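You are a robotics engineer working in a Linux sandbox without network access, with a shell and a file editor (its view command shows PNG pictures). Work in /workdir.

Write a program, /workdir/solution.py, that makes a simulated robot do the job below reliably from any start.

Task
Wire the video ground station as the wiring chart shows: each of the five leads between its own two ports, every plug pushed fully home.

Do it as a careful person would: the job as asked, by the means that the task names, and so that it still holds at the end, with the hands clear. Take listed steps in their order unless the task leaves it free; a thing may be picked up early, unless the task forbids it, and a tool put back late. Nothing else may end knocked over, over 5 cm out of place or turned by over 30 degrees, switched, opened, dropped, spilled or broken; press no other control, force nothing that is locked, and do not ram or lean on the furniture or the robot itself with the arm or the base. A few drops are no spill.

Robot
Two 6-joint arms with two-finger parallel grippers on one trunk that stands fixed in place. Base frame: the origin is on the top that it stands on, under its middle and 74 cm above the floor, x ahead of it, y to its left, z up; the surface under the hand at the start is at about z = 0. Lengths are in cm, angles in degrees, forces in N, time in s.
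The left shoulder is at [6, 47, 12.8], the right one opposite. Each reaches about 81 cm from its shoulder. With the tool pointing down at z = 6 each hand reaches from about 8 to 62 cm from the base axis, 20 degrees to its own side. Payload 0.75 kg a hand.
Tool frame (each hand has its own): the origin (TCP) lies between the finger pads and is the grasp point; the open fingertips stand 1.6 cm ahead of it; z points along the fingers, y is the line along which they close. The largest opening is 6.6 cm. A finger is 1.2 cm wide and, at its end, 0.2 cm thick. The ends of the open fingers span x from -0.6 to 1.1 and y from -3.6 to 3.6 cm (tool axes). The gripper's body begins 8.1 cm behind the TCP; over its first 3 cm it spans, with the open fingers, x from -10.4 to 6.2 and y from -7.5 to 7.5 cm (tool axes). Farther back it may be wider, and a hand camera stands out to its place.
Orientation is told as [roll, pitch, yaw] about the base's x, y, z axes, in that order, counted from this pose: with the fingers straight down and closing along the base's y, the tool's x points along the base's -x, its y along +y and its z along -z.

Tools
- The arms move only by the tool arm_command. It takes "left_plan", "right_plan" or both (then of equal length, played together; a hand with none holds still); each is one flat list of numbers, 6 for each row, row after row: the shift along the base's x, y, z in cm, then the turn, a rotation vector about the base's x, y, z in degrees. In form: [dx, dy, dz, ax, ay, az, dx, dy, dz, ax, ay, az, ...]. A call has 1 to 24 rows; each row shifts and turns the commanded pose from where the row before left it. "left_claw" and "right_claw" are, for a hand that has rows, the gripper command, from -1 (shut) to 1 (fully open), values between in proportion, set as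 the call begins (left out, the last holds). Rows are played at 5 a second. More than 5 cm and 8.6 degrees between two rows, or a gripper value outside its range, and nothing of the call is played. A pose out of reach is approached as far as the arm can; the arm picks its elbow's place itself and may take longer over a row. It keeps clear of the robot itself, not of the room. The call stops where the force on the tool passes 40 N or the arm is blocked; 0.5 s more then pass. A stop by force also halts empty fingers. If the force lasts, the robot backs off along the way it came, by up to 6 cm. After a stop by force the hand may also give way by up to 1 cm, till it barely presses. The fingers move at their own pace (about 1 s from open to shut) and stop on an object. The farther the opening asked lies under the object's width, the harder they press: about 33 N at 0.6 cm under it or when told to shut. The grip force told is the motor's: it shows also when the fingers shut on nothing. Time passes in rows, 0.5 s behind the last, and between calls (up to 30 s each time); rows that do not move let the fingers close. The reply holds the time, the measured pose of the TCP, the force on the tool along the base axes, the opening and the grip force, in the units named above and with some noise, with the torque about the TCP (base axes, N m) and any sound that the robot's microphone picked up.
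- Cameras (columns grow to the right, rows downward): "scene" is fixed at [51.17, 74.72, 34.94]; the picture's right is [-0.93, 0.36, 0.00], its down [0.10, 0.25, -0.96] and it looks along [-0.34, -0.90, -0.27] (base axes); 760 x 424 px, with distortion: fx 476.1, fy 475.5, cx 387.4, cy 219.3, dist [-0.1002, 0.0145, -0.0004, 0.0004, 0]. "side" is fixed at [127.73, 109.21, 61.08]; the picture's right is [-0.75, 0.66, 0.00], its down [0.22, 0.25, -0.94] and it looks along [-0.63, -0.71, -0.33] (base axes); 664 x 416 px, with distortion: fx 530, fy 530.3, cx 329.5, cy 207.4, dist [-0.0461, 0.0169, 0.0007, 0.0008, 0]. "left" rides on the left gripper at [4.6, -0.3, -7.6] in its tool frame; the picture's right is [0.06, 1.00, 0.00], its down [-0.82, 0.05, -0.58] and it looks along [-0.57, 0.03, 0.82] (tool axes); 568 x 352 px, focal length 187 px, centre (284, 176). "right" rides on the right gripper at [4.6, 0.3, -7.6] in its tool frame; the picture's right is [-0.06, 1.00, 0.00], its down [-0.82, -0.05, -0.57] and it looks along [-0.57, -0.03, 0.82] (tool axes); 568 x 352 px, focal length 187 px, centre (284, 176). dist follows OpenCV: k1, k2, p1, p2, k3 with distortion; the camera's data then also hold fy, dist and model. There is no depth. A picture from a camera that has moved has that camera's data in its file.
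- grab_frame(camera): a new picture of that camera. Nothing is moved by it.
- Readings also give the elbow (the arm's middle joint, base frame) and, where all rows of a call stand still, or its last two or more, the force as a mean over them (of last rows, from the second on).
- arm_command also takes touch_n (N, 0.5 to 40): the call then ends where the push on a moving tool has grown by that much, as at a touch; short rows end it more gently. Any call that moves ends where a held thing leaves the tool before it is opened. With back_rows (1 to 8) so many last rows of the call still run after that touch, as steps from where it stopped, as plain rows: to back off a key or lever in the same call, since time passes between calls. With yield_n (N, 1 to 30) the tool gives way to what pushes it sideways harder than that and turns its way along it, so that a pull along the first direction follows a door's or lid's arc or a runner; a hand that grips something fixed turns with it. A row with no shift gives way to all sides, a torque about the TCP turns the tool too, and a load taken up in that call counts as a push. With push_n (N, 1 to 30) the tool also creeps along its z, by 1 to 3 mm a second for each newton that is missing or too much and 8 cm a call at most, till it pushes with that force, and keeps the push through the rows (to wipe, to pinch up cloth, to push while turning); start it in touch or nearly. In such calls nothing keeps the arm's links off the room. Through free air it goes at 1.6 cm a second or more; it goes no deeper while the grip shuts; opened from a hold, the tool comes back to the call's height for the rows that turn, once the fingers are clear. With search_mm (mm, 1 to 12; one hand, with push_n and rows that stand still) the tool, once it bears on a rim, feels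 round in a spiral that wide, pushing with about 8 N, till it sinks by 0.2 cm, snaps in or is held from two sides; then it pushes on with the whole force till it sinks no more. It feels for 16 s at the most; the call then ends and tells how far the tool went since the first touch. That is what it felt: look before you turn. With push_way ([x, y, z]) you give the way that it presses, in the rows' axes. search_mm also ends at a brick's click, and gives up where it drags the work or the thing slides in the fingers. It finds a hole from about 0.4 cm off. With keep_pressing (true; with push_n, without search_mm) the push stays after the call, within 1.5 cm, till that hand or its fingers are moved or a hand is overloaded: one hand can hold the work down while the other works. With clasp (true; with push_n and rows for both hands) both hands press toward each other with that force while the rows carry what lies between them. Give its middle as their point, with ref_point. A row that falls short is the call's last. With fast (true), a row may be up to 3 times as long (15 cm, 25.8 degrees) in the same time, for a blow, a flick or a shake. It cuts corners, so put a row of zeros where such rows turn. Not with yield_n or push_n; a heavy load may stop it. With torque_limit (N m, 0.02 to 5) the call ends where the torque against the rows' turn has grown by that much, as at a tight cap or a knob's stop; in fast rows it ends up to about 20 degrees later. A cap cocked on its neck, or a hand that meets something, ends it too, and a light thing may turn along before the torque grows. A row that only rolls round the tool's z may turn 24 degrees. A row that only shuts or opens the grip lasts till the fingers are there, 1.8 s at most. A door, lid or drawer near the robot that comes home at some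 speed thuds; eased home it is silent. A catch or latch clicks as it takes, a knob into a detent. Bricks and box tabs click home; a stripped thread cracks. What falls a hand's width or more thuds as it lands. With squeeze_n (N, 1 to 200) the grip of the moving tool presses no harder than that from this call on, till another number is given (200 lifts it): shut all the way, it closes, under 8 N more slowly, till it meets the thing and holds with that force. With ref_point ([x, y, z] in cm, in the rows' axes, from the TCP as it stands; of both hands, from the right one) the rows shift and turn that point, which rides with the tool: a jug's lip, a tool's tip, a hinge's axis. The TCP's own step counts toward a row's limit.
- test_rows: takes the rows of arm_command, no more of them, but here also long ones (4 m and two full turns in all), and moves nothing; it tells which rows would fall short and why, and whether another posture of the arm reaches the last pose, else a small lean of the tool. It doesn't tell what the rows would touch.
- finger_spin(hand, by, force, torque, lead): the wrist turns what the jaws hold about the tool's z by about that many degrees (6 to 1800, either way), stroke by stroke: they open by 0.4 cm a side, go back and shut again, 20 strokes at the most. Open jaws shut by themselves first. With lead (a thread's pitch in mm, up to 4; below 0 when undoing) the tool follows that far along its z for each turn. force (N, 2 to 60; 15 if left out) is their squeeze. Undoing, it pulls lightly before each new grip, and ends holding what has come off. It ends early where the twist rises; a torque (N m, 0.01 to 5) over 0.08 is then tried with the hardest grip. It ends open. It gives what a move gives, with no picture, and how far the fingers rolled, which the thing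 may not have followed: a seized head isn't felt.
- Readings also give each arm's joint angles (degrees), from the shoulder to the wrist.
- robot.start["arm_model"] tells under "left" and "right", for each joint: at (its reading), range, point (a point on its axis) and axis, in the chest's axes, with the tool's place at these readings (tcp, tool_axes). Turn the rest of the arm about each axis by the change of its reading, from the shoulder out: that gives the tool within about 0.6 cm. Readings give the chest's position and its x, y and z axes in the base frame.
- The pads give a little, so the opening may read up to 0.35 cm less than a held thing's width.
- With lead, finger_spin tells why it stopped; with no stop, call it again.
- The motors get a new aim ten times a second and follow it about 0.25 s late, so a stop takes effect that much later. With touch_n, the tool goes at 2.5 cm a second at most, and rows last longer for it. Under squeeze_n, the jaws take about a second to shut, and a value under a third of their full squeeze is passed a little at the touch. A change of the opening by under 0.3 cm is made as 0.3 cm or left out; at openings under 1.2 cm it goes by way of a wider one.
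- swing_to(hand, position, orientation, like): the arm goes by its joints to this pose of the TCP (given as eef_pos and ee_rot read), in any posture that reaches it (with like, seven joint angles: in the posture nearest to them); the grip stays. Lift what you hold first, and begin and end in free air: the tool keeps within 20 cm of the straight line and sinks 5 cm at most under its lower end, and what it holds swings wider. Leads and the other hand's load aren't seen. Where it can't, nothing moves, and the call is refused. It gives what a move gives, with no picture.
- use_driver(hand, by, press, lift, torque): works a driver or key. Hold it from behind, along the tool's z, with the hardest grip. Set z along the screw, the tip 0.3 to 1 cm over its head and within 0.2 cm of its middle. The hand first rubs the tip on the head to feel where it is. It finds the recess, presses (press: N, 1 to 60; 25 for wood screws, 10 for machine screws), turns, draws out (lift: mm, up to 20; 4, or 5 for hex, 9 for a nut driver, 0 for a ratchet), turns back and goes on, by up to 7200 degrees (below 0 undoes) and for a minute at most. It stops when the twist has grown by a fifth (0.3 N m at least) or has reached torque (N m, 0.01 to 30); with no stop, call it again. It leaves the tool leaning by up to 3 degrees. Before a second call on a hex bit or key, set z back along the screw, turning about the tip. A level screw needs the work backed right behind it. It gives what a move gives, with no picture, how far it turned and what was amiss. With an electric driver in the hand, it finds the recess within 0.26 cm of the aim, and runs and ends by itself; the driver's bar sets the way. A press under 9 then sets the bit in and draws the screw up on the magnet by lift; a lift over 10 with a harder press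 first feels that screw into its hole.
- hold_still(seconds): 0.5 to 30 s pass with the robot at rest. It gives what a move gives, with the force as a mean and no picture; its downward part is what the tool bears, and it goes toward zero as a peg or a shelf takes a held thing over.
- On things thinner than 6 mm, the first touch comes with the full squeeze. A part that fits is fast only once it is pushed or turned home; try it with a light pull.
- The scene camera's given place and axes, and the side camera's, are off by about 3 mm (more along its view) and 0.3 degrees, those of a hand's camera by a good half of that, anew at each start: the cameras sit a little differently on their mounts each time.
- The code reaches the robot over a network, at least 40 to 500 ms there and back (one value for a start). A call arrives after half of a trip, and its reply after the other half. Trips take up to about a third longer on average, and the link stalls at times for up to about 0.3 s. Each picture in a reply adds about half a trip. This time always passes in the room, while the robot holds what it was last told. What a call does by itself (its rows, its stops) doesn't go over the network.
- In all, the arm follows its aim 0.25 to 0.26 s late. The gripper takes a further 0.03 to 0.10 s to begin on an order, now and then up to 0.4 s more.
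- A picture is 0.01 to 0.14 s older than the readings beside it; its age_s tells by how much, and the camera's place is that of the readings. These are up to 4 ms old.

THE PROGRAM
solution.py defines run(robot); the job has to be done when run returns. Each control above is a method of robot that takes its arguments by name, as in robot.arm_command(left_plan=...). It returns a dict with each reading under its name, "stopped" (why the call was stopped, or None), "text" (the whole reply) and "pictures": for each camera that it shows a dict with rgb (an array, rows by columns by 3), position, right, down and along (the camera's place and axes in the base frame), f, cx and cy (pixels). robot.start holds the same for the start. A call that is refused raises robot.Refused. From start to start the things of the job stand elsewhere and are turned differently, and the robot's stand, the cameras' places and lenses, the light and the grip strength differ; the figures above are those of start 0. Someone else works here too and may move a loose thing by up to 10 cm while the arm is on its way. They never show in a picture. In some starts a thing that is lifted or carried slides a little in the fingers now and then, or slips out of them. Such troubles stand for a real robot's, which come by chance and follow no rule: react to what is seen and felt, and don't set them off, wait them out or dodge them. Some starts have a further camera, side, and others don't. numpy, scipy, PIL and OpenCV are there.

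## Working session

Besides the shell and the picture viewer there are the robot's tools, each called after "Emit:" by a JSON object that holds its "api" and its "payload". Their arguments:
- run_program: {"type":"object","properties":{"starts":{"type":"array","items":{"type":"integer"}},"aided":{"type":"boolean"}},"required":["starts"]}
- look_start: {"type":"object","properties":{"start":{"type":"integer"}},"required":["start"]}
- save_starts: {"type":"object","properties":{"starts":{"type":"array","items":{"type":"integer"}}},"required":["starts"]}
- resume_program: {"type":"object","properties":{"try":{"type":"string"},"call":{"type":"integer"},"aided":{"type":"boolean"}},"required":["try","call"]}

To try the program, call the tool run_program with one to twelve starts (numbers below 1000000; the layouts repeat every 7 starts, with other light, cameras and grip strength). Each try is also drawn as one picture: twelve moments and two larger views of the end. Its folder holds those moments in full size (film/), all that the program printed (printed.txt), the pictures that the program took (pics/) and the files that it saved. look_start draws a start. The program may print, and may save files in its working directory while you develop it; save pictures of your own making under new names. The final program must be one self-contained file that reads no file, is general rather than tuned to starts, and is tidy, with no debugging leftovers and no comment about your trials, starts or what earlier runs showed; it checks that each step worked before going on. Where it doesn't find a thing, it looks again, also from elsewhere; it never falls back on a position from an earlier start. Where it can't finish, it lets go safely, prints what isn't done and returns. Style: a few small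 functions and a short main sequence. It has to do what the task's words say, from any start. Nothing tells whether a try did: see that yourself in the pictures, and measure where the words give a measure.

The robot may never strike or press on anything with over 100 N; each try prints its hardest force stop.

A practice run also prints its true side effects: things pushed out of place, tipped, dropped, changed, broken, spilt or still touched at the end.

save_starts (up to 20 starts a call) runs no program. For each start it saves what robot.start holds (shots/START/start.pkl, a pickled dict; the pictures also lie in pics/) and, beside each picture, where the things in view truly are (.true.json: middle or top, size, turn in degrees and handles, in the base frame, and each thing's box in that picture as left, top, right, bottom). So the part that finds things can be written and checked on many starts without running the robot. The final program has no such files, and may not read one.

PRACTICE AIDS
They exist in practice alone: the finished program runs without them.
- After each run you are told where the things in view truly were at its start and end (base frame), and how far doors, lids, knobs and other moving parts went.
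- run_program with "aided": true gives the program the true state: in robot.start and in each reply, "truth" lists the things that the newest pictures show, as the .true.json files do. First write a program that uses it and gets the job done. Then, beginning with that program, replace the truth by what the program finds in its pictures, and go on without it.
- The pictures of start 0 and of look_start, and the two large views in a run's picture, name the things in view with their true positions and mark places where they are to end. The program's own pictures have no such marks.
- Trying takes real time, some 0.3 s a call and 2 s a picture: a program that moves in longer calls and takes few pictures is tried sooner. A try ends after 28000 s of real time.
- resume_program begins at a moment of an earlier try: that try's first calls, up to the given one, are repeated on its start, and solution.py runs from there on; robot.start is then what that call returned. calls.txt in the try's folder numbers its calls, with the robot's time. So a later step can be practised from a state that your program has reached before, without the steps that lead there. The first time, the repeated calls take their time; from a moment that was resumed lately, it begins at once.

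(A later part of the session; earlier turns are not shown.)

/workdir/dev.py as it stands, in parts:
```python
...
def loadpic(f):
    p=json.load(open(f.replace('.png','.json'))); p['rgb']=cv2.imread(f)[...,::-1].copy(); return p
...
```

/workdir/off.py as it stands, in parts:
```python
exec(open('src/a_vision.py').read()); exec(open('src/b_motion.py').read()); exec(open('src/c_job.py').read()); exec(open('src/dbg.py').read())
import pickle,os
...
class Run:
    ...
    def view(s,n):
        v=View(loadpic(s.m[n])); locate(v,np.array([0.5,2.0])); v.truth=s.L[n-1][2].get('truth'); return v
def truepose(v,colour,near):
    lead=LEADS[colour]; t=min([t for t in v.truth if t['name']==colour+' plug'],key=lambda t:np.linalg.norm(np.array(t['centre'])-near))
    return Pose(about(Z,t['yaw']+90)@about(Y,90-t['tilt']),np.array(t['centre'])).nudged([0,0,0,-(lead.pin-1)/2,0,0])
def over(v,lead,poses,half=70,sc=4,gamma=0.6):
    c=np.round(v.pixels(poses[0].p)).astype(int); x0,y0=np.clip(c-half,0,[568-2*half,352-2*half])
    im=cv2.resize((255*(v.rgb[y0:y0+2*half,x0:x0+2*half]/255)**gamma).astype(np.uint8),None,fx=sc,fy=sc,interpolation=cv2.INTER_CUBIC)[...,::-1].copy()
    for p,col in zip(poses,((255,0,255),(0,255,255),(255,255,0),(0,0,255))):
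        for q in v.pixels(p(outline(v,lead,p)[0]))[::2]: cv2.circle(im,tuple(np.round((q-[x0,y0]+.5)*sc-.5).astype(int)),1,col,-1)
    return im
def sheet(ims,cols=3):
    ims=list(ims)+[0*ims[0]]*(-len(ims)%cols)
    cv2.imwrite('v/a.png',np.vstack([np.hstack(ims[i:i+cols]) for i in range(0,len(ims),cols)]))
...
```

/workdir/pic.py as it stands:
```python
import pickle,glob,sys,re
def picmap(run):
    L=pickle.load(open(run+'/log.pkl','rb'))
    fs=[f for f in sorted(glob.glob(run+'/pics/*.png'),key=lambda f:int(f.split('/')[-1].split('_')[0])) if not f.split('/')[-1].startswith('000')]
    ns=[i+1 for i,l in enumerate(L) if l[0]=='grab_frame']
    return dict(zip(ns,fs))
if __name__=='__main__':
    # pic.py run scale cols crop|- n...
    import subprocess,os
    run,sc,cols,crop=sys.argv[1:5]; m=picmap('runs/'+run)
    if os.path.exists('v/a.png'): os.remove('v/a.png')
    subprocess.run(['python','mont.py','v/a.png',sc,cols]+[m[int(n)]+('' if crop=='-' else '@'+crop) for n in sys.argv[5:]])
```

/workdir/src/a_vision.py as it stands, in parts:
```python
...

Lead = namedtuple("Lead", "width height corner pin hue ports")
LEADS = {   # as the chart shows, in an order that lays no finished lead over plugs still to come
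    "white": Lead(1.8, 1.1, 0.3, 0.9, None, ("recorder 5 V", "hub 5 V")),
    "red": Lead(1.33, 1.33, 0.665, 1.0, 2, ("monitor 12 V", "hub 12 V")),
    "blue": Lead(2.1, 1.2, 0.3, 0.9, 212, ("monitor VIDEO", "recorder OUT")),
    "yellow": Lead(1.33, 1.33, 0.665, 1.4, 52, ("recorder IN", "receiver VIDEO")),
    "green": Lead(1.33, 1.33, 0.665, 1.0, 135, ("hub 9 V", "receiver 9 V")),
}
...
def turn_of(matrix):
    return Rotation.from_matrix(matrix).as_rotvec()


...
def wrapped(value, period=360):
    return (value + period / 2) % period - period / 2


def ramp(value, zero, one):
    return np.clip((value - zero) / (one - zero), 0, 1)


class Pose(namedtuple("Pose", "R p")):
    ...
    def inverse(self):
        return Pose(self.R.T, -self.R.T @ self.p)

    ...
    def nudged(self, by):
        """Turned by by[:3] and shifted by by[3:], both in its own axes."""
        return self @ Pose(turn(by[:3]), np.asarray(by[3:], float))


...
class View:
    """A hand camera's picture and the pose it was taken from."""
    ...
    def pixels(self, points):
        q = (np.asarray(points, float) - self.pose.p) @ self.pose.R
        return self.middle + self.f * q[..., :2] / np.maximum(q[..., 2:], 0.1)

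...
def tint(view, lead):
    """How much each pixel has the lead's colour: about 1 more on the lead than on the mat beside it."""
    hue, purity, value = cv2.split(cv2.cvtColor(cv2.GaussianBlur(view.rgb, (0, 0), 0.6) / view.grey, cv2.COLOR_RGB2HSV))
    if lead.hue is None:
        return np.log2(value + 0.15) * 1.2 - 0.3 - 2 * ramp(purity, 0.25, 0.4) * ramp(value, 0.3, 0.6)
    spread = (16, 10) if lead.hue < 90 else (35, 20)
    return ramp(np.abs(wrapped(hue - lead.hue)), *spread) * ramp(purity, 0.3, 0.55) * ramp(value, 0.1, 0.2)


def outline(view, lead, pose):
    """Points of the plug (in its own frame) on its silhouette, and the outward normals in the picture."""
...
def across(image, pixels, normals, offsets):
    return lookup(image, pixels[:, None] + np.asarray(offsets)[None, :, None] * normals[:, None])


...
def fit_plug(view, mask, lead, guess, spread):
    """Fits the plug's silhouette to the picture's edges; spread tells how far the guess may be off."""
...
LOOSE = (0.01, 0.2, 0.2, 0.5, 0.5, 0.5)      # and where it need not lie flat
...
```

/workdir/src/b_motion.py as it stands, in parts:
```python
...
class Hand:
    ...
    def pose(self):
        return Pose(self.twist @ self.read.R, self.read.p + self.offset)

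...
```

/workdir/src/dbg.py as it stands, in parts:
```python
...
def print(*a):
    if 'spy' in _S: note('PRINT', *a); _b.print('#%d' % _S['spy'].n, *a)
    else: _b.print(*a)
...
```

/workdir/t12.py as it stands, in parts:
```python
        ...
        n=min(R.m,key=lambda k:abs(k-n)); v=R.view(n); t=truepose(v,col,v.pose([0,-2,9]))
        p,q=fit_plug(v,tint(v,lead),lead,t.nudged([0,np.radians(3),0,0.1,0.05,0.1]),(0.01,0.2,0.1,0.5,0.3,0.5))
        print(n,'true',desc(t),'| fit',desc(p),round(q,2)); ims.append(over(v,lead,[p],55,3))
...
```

View /workdir/v/a.png

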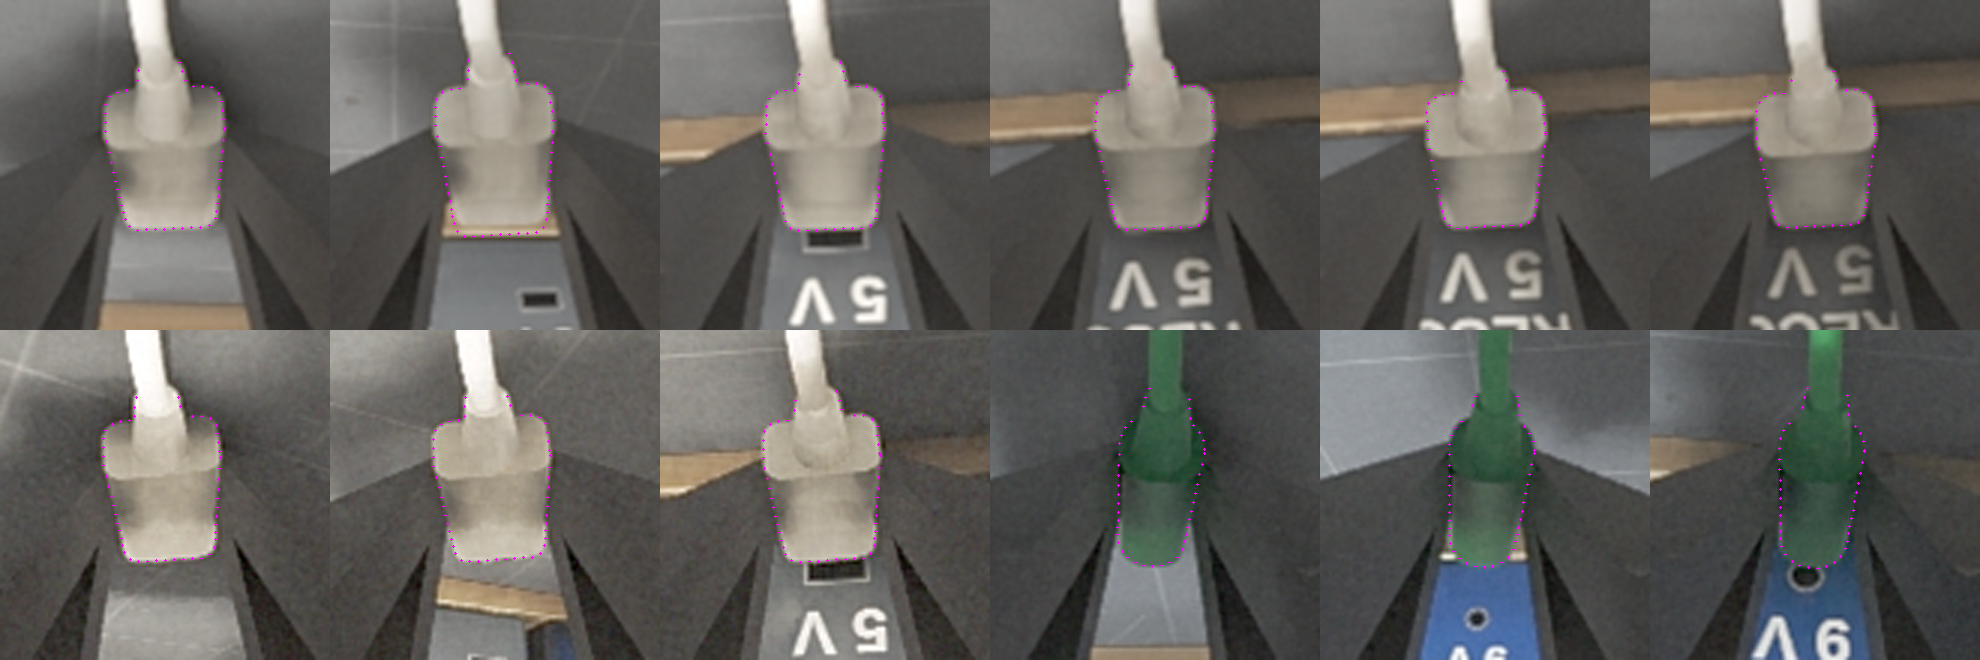

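```bash
cd /workdir && cat > t13.py <<'E'
exec(open('off.py').read())
import sys
def mk(p0,p1):
    def tint(view, lead):
        hue, purity, value = cv2.split(cv2.cvtColor(cv2.GaussianBlur(view.rgb, (0, 0), 0.6) / view.grey, cv2.COLOR_RGB2HSV))
        spread = (16, 10) if lead.hue < 90 else (35, 20)
        return ramp(np.abs(wrapped(hue - lead.hue)), *spread) * ramp(purity, p0,p1) * ramp(value, 0.1, 0.2)
    return tint
ims=[]
for run in ('004_start4','004_start5','006_start2','006_start4','006_start6'):
    R=Run(run); cnt={}
    for n in sorted(R.m):
        tr=R.L[n-1][2].get('truth')
        if not tr: continue
        v0=View(loadpic(R.m[n])); c=v0.pose([0,0,8.5])
        P=[t for t in tr if t['name'].endswith(' plug') and t['centre'][2]>2.5 and np.linalg.norm(np.array(t['centre'])-v0.pose([0,-0.5,9.5]))<2.5]
        if not P: continue
        col=P[0]['name'].split()[0]
        if col=='white': continue
        cnt[col]=cnt.get(col,0)+1
        if cnt[col]%4!=1: continue
        v=R.view(n); lead=LEADS[col]; t=truepose(v,col,np.array(P[0]['centre']))
        out=[]
        for pr in ((0.3,0.55),(0.2,0.4),(0.12,0.32)):
            p,q=fit_plug(v,mk(*pr)(v,lead),lead,t.nudged([0,np.radians(3),0,0.1,0.05,0.1]),LOOSE)
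            d=t.inverse()@p; out.append(f"{q:.2f} {d.p} {np.degrees(turn_of(d.R))[1:]}")
        print(run,n,col,' | '.join(out)); ims.append(over(v,lead,[p],55,2))
sheet(ims,8)
E
rm v/a.png; python t13.py
```

```text
006_start2 35 green 0.42 [ 0.01  0.03 -0.07] [ 0.31 -0.49] | 0.73 [ 0.02  0.04 -0.08] [-0.67 -0.38] | 0.82 [ 0.01  0.04 -0.06] [-0.94 -0.29]
006_start2 43 green 0.50 [ 0.11  0.   -0.01] [-1.84 -0.02] | 0.82 [0.1  0.01 0.01] [-2.35  0.12] | 0.84 [0.08 0.01 0.01] [-2.86  0.22]
006_start2 51 green 0.54 [0.12 0.03 0.01] [-2.35  0.57] | 0.78 [0.13 0.02 0.02] [-2.55  0.43] | 0.78 [0.12 0.02 0.02] [-2.77  0.45]
006_start2 59 green 0.55 [0.13 0.03 0.  ] [-1.5   0.17] | 0.81 [0.11 0.03 0.01] [-2.26  0.43] | 0.78 [0.11 0.03 0.  ] [-2.43  0.4 ]
006_start2 67 green 0.64 [ 0.05  0.04 -0.01] [-1.77  0.02] | 0.82 [0.03 0.04 0.  ] [-1.67  0.05] | 0.78 [0.03 0.04 0.01] [-1.61 -0.06]
006_start2 75 green 0.60 [0.05 0.05 0.01] [-1.56  0.13] | 0.82 [0.02 0.05 0.03] [-1.42  0.21] | 0.79 [0.02 0.05 0.03] [-1.32  0.13]
006_start2 83 green 0.60 [0.05 0.04 0.01] [-0.58  0.  ] | 0.83 [0.02 0.05 0.03] [-0.85  0.13] | 0.81 [0.   0.04 0.04] [-0.71  0.09]
006_start2 91 green 0.63 [0.03 0.04 0.01] [-0.56  0.2 ] | 0.85 [-0.01  0.04  0.04] [-0.06  0.34] | 0.87 [-0.02  0.04  0.04] [-0.46  0.35]
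006_start2 118 yellow 0.32 [-0.04  0.03  0.05] [-0.49  0.42] | 0.24 [-0.06  0.03  0.07] [-0.27  0.43] | 0.21 [-0.07  0.03  0.07] [-0.18  0.46]
006_start2 126 yellow 0.37 [-0.    0.03 -0.02] [-1.75 -0.  ] | 0.31 [-0.02  0.03 -0.01] [-1.94  0.01] | 0.28 [-0.02  0.03 -0.01] [-1.95  0.03]
006_start2 135 yellow 0.41 [ 0.03 -0.    0.06] [-0.83  0.41] | 0.33 [ 0.01 -0.01  0.05] [-1.56  0.27] | 0.31 [ 0.03 -0.01  0.06] [-0.9   0.25]
006_start2 143 yellow 0.42 [0.02 0.   0.05] [-2.01 -0.19] | 0.34 [0.01 0.   0.06] [-1.86 -0.15] | 0.33 [0.02 0.01 0.05] [-1.88 -0.02]
006_start2 151 yellow 0.33 [-0.02 -0.   -0.01] [-2.66 -0.69] | 0.24 [-0.04 -0.01  0.01] [-2.13 -0.73] | 0.23 [-0.04 -0.01  0.01] [-2.04 -0.76]
006_start2 159 yellow 0.42 [0.01 0.   0.01] [-2.46  0.03] | 0.34 [-0.01 -0.    0.02] [-2.49 -0.07] | 0.31 [ 0.   -0.    0.03] [-1.98 -0.08]
006_start2 167 yellow 0.50 [-0.01  0.04  0.06] [-1.75  0.03] | 0.42 [-0.04  0.04  0.07] [-1.54  0.09] | 0.40 [-0.05  0.04  0.08] [-1.16  0.2 ]
006_start2 175 yellow 0.49 [-0.01  0.02  0.04] [-1.52 -0.27] | 0.41 [-0.02  0.02  0.05] [-1.45 -0.37] | 0.40 [-0.03  0.02  0.06] [-1.22 -0.37]
006_start2 302 blue 0.75 [0.07 0.04 0.04] [-0.09  0.56] | 0.68 [0.04 0.04 0.07] [-0.02  0.59] | 0.59 [0.02 0.03 0.08] [0.05 0.39]
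006_start2 310 blue 0.74 [0.02 0.03 0.1 ] [ 0.07 -0.49] | 0.67 [-0.    0.03  0.12] [ 0.2  -0.43] | 0.54 [-0.02  0.03  0.13] [ 0.25 -0.52]
006_start2 318 blue 0.73 [-0.01  0.06  0.01] [-1.33 -0.08] | 0.66 [-0.03  0.06  0.03] [-1.48  0.06] | 0.55 [-0.05  0.06  0.04] [-1.36 -0.16]
006_start2 326 blue 0.72 [-0.06  0.05  0.03] [-0.82  0.15] | 0.58 [-0.09  0.06  0.05] [-0.51  0.22] | 0.48 [-0.12  0.06  0.07] [-0.26  0.16]
006_start2 334 blue 0.64 [-0.    0.03  0.11] [ 0.65 -0.75] | 0.54 [-0.04  0.04  0.14] [ 0.97 -0.67] | 0.47 [-0.05  0.02  0.14] [ 1.17 -1.  ]
006_start2 342 blue 0.65 [-0.09  0.03  0.07] [ 0.74 -0.55] | 0.51 [-0.12  0.03  0.1 ] [ 1.01 -0.53] | 0.45 [-0.13  0.03  0.11] [ 1.26 -0.74]
006_start2 350 blue 0.69 [-0.07  0.02  0.03] [ 0.56 -0.4 ] | 0.57 [-0.09  0.02  0.05] [ 1.01 -0.47] | 0.51 [-0.11  0.02  0.06] [ 1.12 -0.43]
006_start4 31 green 0.36 [0.08 0.02 0.16] [-1.07  0.55] | 0.58 [0.06 0.01 0.18] [-0.28  0.44] | 0.68 [0.05 0.01 0.2 ] [-0.21  0.17]
006_start4 39 green 0.41 [ 0.1   0.01 -0.07] [-1.99 -0.21] | 0.72 [ 0.08  0.01 -0.  ] [-0.88 -0.35] | 0.83 [0.04 0.01 0.  ] [-2.36 -0.37]
006_start4 47 green 0.48 [ 0.06  0.04 -0.03] [-2.01 -0.25] | 0.80 [0.02 0.04 0.01] [-1.77 -0.31] | 0.83 [0.01 0.04 0.02] [-1.65 -0.25]
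006_start4 55 green 0.46 [ 0.09  0.04 -0.04] [-1.68 -0.41] | 0.79 [0.05 0.04 0.01] [-0.63 -0.31] | 0.83 [0.04 0.05 0.01] [-1.28 -0.18]
006_start4 63 green 0.57 [-0.01  0.04  0.02] [-1.66 -0.44] | 0.81 [-0.02  0.04  0.02] [-2.24 -0.32] | 0.82 [-0.04  0.04  0.03] [-2.1  -0.28]
006_start4 71 green 0.58 [0.01 0.04 0.03] [-1.05 -0.35] | 0.80 [-0.01  0.05  0.03] [-1.78 -0.37] | 0.80 [-0.02  0.04  0.03] [-1.95 -0.44]
006_start4 79 green 0.57 [0.01 0.05 0.01] [-0.43 -0.27] | 0.79 [-0.01  0.05  0.02] [-1.02 -0.36] | 0.80 [-0.02  0.05  0.02] [-0.98 -0.52]
006_start4 105 yellow 0.13 [0.02 0.07 0.05] [-1.4   0.35] | 0.07 [0.02 0.06 0.05] [-1.41  0.24] | 0.06 [0.03 0.06 0.05] [-1.5   0.18]
006_start4 113 yellow 0.18 [-0.04  0.02  0.04] [-1.12  0.01] | 0.11 [-0.07  0.01  0.06] [-0.63 -0.17] | 0.08 [-0.07  0.01  0.05] [-1.06 -0.37]
006_start4 122 yellow 0.19 [0.03 0.05 0.05] [-1.92  0.09] | 0.09 [-0.02  0.04  0.09] [-1.23 -0.04] | 0.06 [-0.02  0.04  0.09] [-1.24  0.05]
006_start4 130 yellow 0.27 [0.03 0.03 0.01] [-2.26 -0.25] | 0.18 [0.03 0.03 0.01] [-2.34 -0.31] | 0.14 [0.02 0.02 0.01] [-2.42 -0.47]
006_start4 138 yellow 0.35 [-0.02  0.04  0.02] [-2.34 -0.24] | 0.25 [-0.04  0.04  0.03] [-2.07 -0.21] | 0.23 [-0.03  0.04  0.03] [-2.06 -0.11]
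006_start4 146 yellow 0.31 [-0.03  0.02  0.04] [-2.71 -0.14] | 0.22 [-0.04  0.02  0.04] [-2.64 -0.37] | 0.20 [-0.04  0.02  0.04] [-2.72 -0.25]
006_start4 154 yellow 0.37 [-0.01  0.05  0.03] [-1.91 -0.12] | 0.31 [-0.03  0.04  0.05] [-1.49 -0.22] | 0.29 [-0.06  0.04  0.08] [-1.07 -0.16]
006_start4 162 yellow 0.35 [0.01 0.03 0.03] [-1.64  0.14] | 0.28 [-0.    0.02  0.03] [-1.55 -0.19] | 0.25 [-0.01  0.02  0.04] [-1.43 -0.26]
006_start4 287 blue 0.81 [ 0.07  0.02 -0.01] [-0.04 -0.22] | 0.68 [0.05 0.01 0.01] [-0.19 -0.3 ] | 0.57 [0.03 0.02 0.03] [-0.35 -0.24]
006_start4 295 blue 0.77 [0.02 0.   0.07] [-0.53 -0.08] | 0.68 [0.02 0.   0.06] [-0.74 -0.2 ] | 0.57 [ 0.01 -0.    0.07] [-0.56 -0.38]
006_start4 303 blue 0.71 [0.01 0.01 0.05] [-2.43 -0.42] | 0.69 [0.   0.01 0.06] [-2.61 -0.44] | 0.59 [-0.02  0.01  0.08] [-2.35 -0.37]
006_start4 311 blue 0.64 [0.04 0.04 0.03] [-0.55 -0.56] | 0.58 [0.03 0.04 0.04] [-0.45 -0.55] | 0.49 [0.01 0.04 0.06] [-0.18 -0.64]
006_start4 319 blue 0.62 [-0.07  0.02  0.06] [-0.3  -0.34] | 0.54 [-0.07  0.02  0.06] [-0.41 -0.26] | 0.49 [-0.07  0.02  0.06] [-0.35 -0.33]
006_start4 327 blue 0.65 [-0.04  0.03  0.03] [0.39 0.06] | 0.54 [-0.06  0.03  0.04] [0.64 0.15] | 0.49 [-0.07  0.03  0.05] [ 0.77 -0.05]
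006_start4 335 blue 0.58 [-0.08  0.02  0.05] [ 0.02 -0.02] | 0.51 [-0.08  0.02  0.06] [-0.17  0.04] | 0.46 [-0.09  0.02  0.08] [-0.69 -0.05]
006_start6 32 green 0.33 [ 0.1   0.08 -0.07] [-0.86  0.51] | 0.59 [ 0.1   0.07 -0.07] [-1.06  0.16] | 0.67 [ 0.05  0.07 -0.02] [-0.48 -0.05]
006_start6 40 green 0.39 [ 0.12  0.09 -0.05] [-2.65  1.23] | 0.64 [0.08 0.07 0.01] [-4.67  0.41] | 0.73 [0.02 0.06 0.06] [-4.34  0.23]
006_start6 48 green 0.46 [0.08 0.   0.02] [-0.93 -0.59] | 0.74 [0.   0.   0.07] [-1.67 -0.35] | 0.79 [-0.03  0.    0.09] [-1.48 -0.41]
006_start6 56 green 0.50 [ 0.13  0.   -0.02] [-2.77 -0.27] | 0.77 [0.03 0.   0.06] [-1.44 -0.29] | 0.76 [0.02 0.   0.07] [-1.29 -0.27]
006_start6 64 green 0.55 [ 0.06  0.03 -0.01] [-2.98  0.09] | 0.75 [0.   0.03 0.03] [-2.38  0.25] | 0.73 [-0.01  0.03  0.04] [-2.16  0.25]
006_start6 72 green 0.61 [ 0.07  0.   -0.01] [-1.79  0.06] | 0.76 [0.03 0.   0.02] [-1.57  0.25] | 0.73 [0.02 0.   0.02] [-1.52  0.3 ]
006_start6 80 green 0.56 [ 0.11  0.04 -0.03] [-2.66  0.12] | 0.73 [ 0.08  0.04 -0.02] [-3.15  0.35] | 0.72 [ 0.06  0.04 -0.01] [-2.96  0.36]
006_start6 107 yellow 0.41 [-0.01  0.05  0.16] [-1.29 -0.96] | 0.36 [-0.03  0.05  0.17] [-1.52 -1.1 ] | 0.34 [-0.02  0.05  0.16] [-1.69 -1.14]
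006_start6 115 yellow 0.34 [-0.03  0.01  0.03] [ 0.18 -0.56] | 0.28 [-0.03  0.01  0.03] [ 0.06 -0.58] | 0.26 [-0.03  0.01  0.03] [ 0.06 -0.55]
006_start6 123 yellow 0.39 [-0.02  0.01  0.02] [-2.05 -0.03] | 0.36 [-0.02  0.01  0.02] [-2.12 -0.07] | 0.35 [-0.03  0.01  0.02] [-2.29 -0.09]
006_start6 131 yellow 0.40 [-0.06  0.07  0.07] [-2.13 -0.46] | 0.30 [-0.05  0.07  0.05] [-3.25 -0.57] | 0.28 [-0.05  0.07  0.05] [-3.35 -0.55]
006_start6 139 yellow 0.42 [-0.06  0.07  0.06] [-2.02 -0.59] | 0.32 [-0.08  0.06  0.09] [-1.16 -0.62] | 0.30 [-0.07  0.06  0.08] [-1.36 -0.6 ]
006_start6 147 yellow 0.44 [-0.01  0.07  0.04] [-3.36 -0.62] | 0.35 [-0.05  0.07  0.08] [-2.72 -0.74] | 0.32 [0.04 0.07 0.03] [-2.77 -0.56]
006_start6 155 yellow 0.55 [-0.04 -0.01  0.08] [-1.62  0.44] | 0.47 [-0.05 -0.02  0.09] [-1.44  0.38] | 0.45 [-0.05 -0.02  0.09] [-1.36  0.37]
006_start6 163 yellow 0.51 [-0.03  0.07  0.05] [-2.52 -0.19] | 0.41 [-0.04  0.07  0.06] [-2.25 -0.24] | 0.40 [-0.03  0.07  0.05] [-2.56 -0.26]
006_start6 285 blue 0.84 [0.03 0.05 0.01] [-0.01 -0.21] | 0.77 [0.02 0.05 0.01] [ 0.08 -0.1 ] | 0.64 [0.01 0.06 0.02] [0.03 0.  ]
006_start6 293 blue 0.69 [0.03 0.05 0.03] [-0.39 -0.2 ] | 0.70 [0.02 0.05 0.04] [-0.44 -0.26] | 0.59 [0.01 0.05 0.05] [-0.33 -0.24]
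006_start6 301 blue 0.80 [-0.03  0.02  0.06] [-0.63  0.09] | 0.69 [-0.03  0.03  0.09] [-2.34  0.37] | 0.60 [-0.04  0.03  0.1 ] [-2.46  0.4 ]
006_start6 309 blue 0.70 [-0.    0.07  0.06] [-0.14  0.4 ] | 0.59 [-0.01  0.07  0.07] [-0.14  0.36] | 0.51 [-0.01  0.07  0.07] [-0.12  0.32]
006_start6 317 blue 0.66 [0.   0.05 0.05] [0.03 0.49] | 0.59 [-0.01  0.04  0.06] [0.25 0.22] | 0.54 [-0.02  0.04  0.07] [0.37 0.27]
006_start6 325 blue 0.68 [0.01 0.06 0.06] [ 0.37 -0.16] | 0.58 [-0.    0.05  0.07] [ 0.52 -0.26] | 0.52 [-0.01  0.06  0.07] [ 0.68 -0.19]
006_start6 333 blue 0.67 [0.01 0.05 0.06] [0.24 0.38] | 0.59 [-0.    0.04  0.07] [0.43 0.22] | 0.54 [-0.01  0.05  0.07] [0.55 0.27]
```

View /workdir/v/a.png

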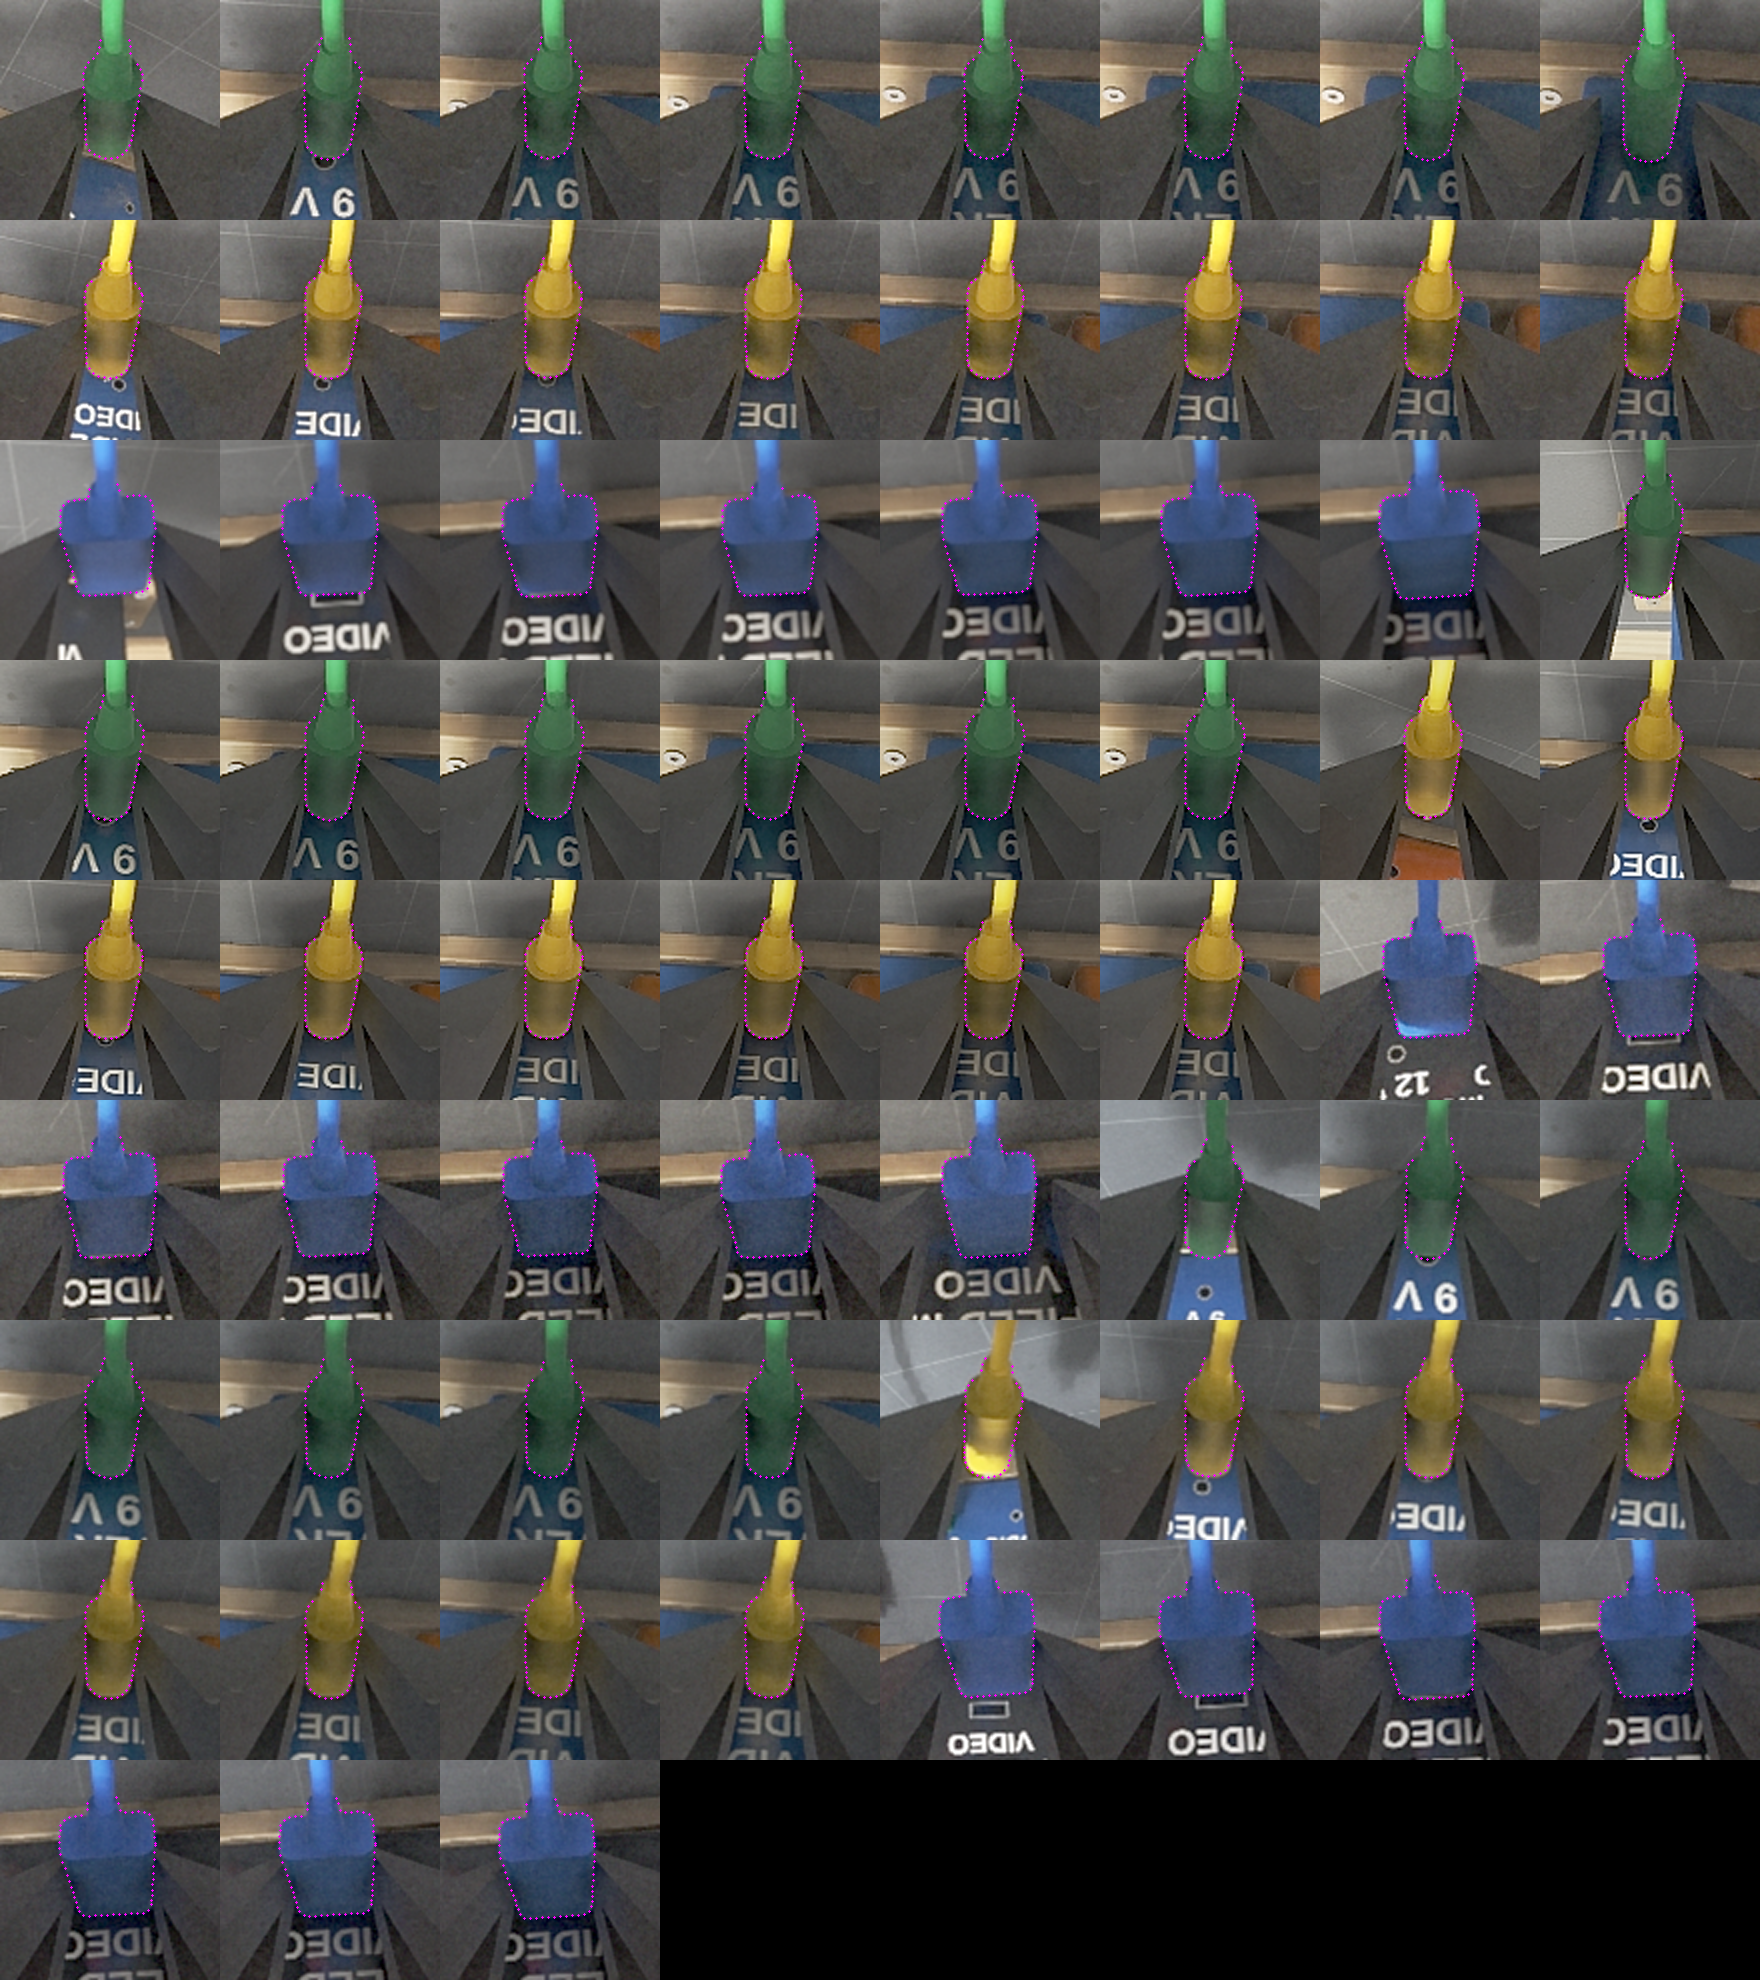

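```bash
cd /workdir && cat > t14.py <<'E'
exec(open('off.py').read())
for run in ('004_start4','004_start5','006_start2','006_start4','006_start6'):
    R=Run(run); acc={}
    for n in sorted(R.m)[::2]:
        tr=R.L[n-1][2].get('truth')
        if not tr: continue
        v=R.view(n)
        hsv=cv2.cvtColor(cv2.GaussianBlur(v.rgb, (0, 0), 0.6) / v.grey, cv2.COLOR_RGB2HSV)
        for t in tr:
            if not t['name'].endswith(' plug'): continue
            col=t['name'].split()[0]; lead=LEADS[col]; p=truepose(v,col,np.array(t['centre']))
            px=v.pixels(p.p); d=np.linalg.norm(p.p-v.pose.p)
            if d>22 or not (20<px[0]<548 and 15<px[1]<(220 if abs(px[0]-284)<15 else 130)): continue
            pts,nrm=outline(v,lead,p)
            if len(pts)<8: continue
            a=across(hsv,v.pixels(p(pts)),nrm,[-2.5])[:,0]
            if lead.hue is not None: a[:,0]=wrapped(a[:,0]-lead.hue)+lead.hue
            acc.setdefault((col,'hand' if d<11 else 'mat'),[]).append(a)
    for k in sorted(acc):
        a=np.vstack(acc[k]); print(run,k,len(acc[k]),*np.quantile(a,[.1,.5,.9],axis=0).T)
E
python t14.py
```

```text
006_start2 ('blue', 'hand') 16 [216.98 224.44 227.77] [0.56 0.67 0.74] [0.44 0.86 1.4 ]
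006_start2 ('blue', 'mat') 4 [210.62 220.87 225.68] [0.69 0.74 0.78] [1.1  1.82 2.08]
006_start2 ('green', 'hand') 16 [127.08 132.9  141.97] [0.38 0.5  0.58] [0.18 0.34 0.57]
006_start2 ('green', 'mat') 7 [  0.   132.72 137.96] [0.   0.54 0.65] [0.   0.6  1.61]
006_start2 ('red', 'mat') 10 [0.   1.68 3.17] [0.   0.75 0.79] [0.   1.38 2.13]
006_start2 ('white', 'hand') 16 [34.71 37.29 39.62] [0.15 0.18 0.2 ] [0.68 1.13 1.5 ]
006_start2 ('white', 'mat') 9 [  0.    33.91 215.82] [0.   0.03 0.17] [0.   1.71 2.22]
006_start2 ('yellow', 'hand') 19 [ 0.   39.84 48.03] [0.   0.77 0.87] [0.   0.75 1.77]
006_start2 ('yellow', 'mat') 28 [ 0.   44.95 60.54] [0.   0.76 0.84] [0.   1.53 2.11]
006_start4 ('blue', 'hand') 25 [214.92 223.97 360.  ] [0.   0.71 0.78] [0.   0.99 2.4 ]
006_start4 ('blue', 'mat') 8 [211.99 222.99 226.87] [0.51 0.75 0.8 ] [0.45 1.33 2.48]
006_start4 ('green', 'hand') 14 [130.21 135.46 145.07] [0.35 0.48 0.57] [0.19 0.31 0.47]
006_start4 ('green', 'mat') 14 [  0.   135.2  140.25] [0.   0.53 0.64] [0.   0.45 1.6 ]
006_start4 ('red', 'mat') 7 [0.   1.76 4.42] [0.   0.76 0.8 ] [0.   1.18 1.83]
006_start4 ('white', 'hand') 16 [32.96 38.9  43.62] [0.11 0.15 0.18] [0.54 1.09 1.3 ]
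006_start4 ('white', 'mat') 7 [ 33.15 219.48 230.25] [0.01 0.07 0.13] [1.   1.84 2.14]
006_start4 ('yellow', 'hand') 17 [37.01 38.71 45.2 ] [0.6  0.73 0.86] [0.3  0.68 1.03]
006_start4 ('yellow', 'mat') 6 [ 0.  49.4 55.1] [0.   0.8  0.85] [0.   1.51 1.83]
006_start6 ('blue', 'hand') 15 [215.45 222.62 226.82] [0.54 0.66 0.73] [0.48 0.85 1.28]
006_start6 ('blue', 'mat') 7 [213.2  223.43 360.  ] [0.   0.74 0.78] [0.   1.67 2.32]
006_start6 ('green', 'hand') 15 [128.29 134.77 145.22] [0.35 0.49 0.59] [0.22 0.33 0.49]
006_start6 ('green', 'mat') 8 [127.72 133.51 137.11] [0.43 0.59 0.66] [0.46 0.88 1.97]
006_start6 ('red', 'hand') 9 [0.   1.09 1.89] [0.   0.78 0.82] [0.   1.66 2.16]
006_start6 ('red', 'mat') 46 [0.   1.55 2.57] [0.   0.76 0.81] [0.   1.16 3.48]
006_start6 ('white', 'hand') 15 [31.39 36.47 41.38] [0.15 0.18 0.21] [0.61 1.02 1.48]
006_start6 ('white', 'mat') 42 [ 0.   33.4  40.52] [0.   0.11 0.18] [0.   1.88 2.81]
006_start6 ('yellow', 'hand') 18 [37.06 40.54 45.67] [0.56 0.76 0.84] [0.26 0.69 1.93]
006_start6 ('yellow', 'mat') 10 [37.89 43.6  51.77] [0.65 0.81 0.84] [0.64 1.67 2.36]
```

```bash
cd /workdir && python - <<'E'
s=open('src/a_vision.py').read()
s=s.replace('"width height corner pin hue ports"','"width height corner pin hue purity ports"')
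s=s.replace('0.9, None, (','0.9, None, 0.2, (').replace('1.0, 2, (','1.0, 1, 0.5, (').replace('0.9, 212, (','0.9, 221, 0.47, (').replace('1.4, 52, (','1.4, 46, 0.53, (').replace('1.0, 135, (','1.0, 135, 0.27, (')
s=s.replace("2 * ramp(purity, 0.25, 0.4) * ramp(value, 0.3, 0.6)","2 * ramp(purity - lead.purity, 0.05, 0.2) * ramp(value, 0.3, 0.6)")
s=s.replace("ramp(purity, 0.3, 0.55) * ramp(value, 0.1, 0.2)","ramp(purity - lead.purity, -0.1, 0.1) * ramp(value, 0.1, 0.2)")
open('src/a_vision.py','w').write(s)
s=open('t13.py').read()
s=s.replace("for pr in ((0.3,0.55),(0.2,0.4),(0.12,0.32)):","for pr in (0,):").replace("mk(*pr)(v,lead)","tint(v,lead)").replace("%4!=1","%8!=1")
open('t13.py','w').write(s)
E
python t13.py
```

```text
006_start2 35 green 0.77 [ 0.02  0.04 -0.07] [-0.89 -0.34]
006_start2 51 green 0.79 [0.14 0.02 0.02] [-2.71  0.46]
006_start2 67 green 0.81 [0.03 0.04 0.01] [-1.7   0.02]
006_start2 83 green 0.84 [0.01 0.04 0.03] [-0.85  0.12]
006_start2 118 yellow 0.72 [0.02 0.02 0.02] [-2.13  0.08]
006_start2 135 yellow 0.76 [ 0.05 -0.01  0.01] [-2.71  0.27]
006_start2 151 yellow 0.73 [-0.05  0.01  0.04] [-2.18 -0.27]
006_start2 167 yellow 0.72 [-0.02  0.04  0.06] [-1.69 -0.07]
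006_start2 302 blue 0.75 [0.08 0.03 0.04] [-0.15  0.39]
006_start2 318 blue 0.74 [-0.01  0.06 -0.  ] [-0.91 -0.08]
006_start2 334 blue 0.67 [0.   0.03 0.11] [ 0.64 -0.75]
006_start2 350 blue 0.73 [-0.06  0.02  0.02] [ 0.46 -0.45]
006_start4 31 green 0.62 [0.06 0.01 0.19] [-0.22  0.3 ]
006_start4 47 green 0.83 [0.01 0.04 0.02] [-1.65 -0.3 ]
006_start4 63 green 0.83 [-0.02  0.05  0.02] [-2.3 -0.3]
006_start4 79 green 0.81 [-0.01  0.05  0.02] [-1.01 -0.37]
006_start4 105 yellow 0.69 [0.03 0.07 0.05] [-2.48  0.2 ]
006_start4 122 yellow 0.68 [0.05 0.05 0.05] [-2.27  0.16]
006_start4 138 yellow 0.68 [-0.01  0.05  0.02] [-2.42 -0.18]
006_start4 154 yellow 0.64 [-0.01  0.05  0.03] [-1.96 -0.19]
006_start4 287 blue 0.82 [ 0.06  0.02 -0.01] [ 0.02 -0.19]
006_start4 303 blue 0.69 [0.01 0.01 0.04] [-2.14 -0.41]
006_start4 319 blue 0.63 [-0.08  0.02  0.07] [-0.27 -0.36]
006_start4 335 blue 0.59 [-0.07  0.02  0.05] [ 0.01 -0.03]
006_start6 32 green 0.63 [ 0.11  0.07 -0.08] [-1.34  0.01]
006_start6 48 green 0.77 [-0.01  0.    0.09] [-0.75 -0.47]
006_start6 64 green 0.76 [0.   0.03 0.03] [-2.21  0.25]
006_start6 80 green 0.73 [ 0.07  0.04 -0.01] [-2.96  0.37]
006_start6 107 yellow 0.57 [0.06 0.06 0.07] [-4.06 -0.9 ]
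006_start6 123 yellow 0.69 [-0.03  0.02  0.04] [-2.96  0.29]
006_start6 139 yellow 0.77 [-0.02  0.07  0.04] [-2.49 -0.44]
006_start6 155 yellow 0.73 [-0.02 -0.01  0.06] [-2.64  0.36]
006_start6 285 blue 0.82 [0.03 0.05 0.  ] [-0.02 -0.2 ]
006_start6 301 blue 0.82 [-0.03  0.02  0.06] [0.1  0.08]
006_start6 317 blue 0.68 [0.   0.04 0.05] [0.03 0.48]
006_start6 333 blue 0.69 [0.01 0.05 0.06] [0.23 0.37]
```

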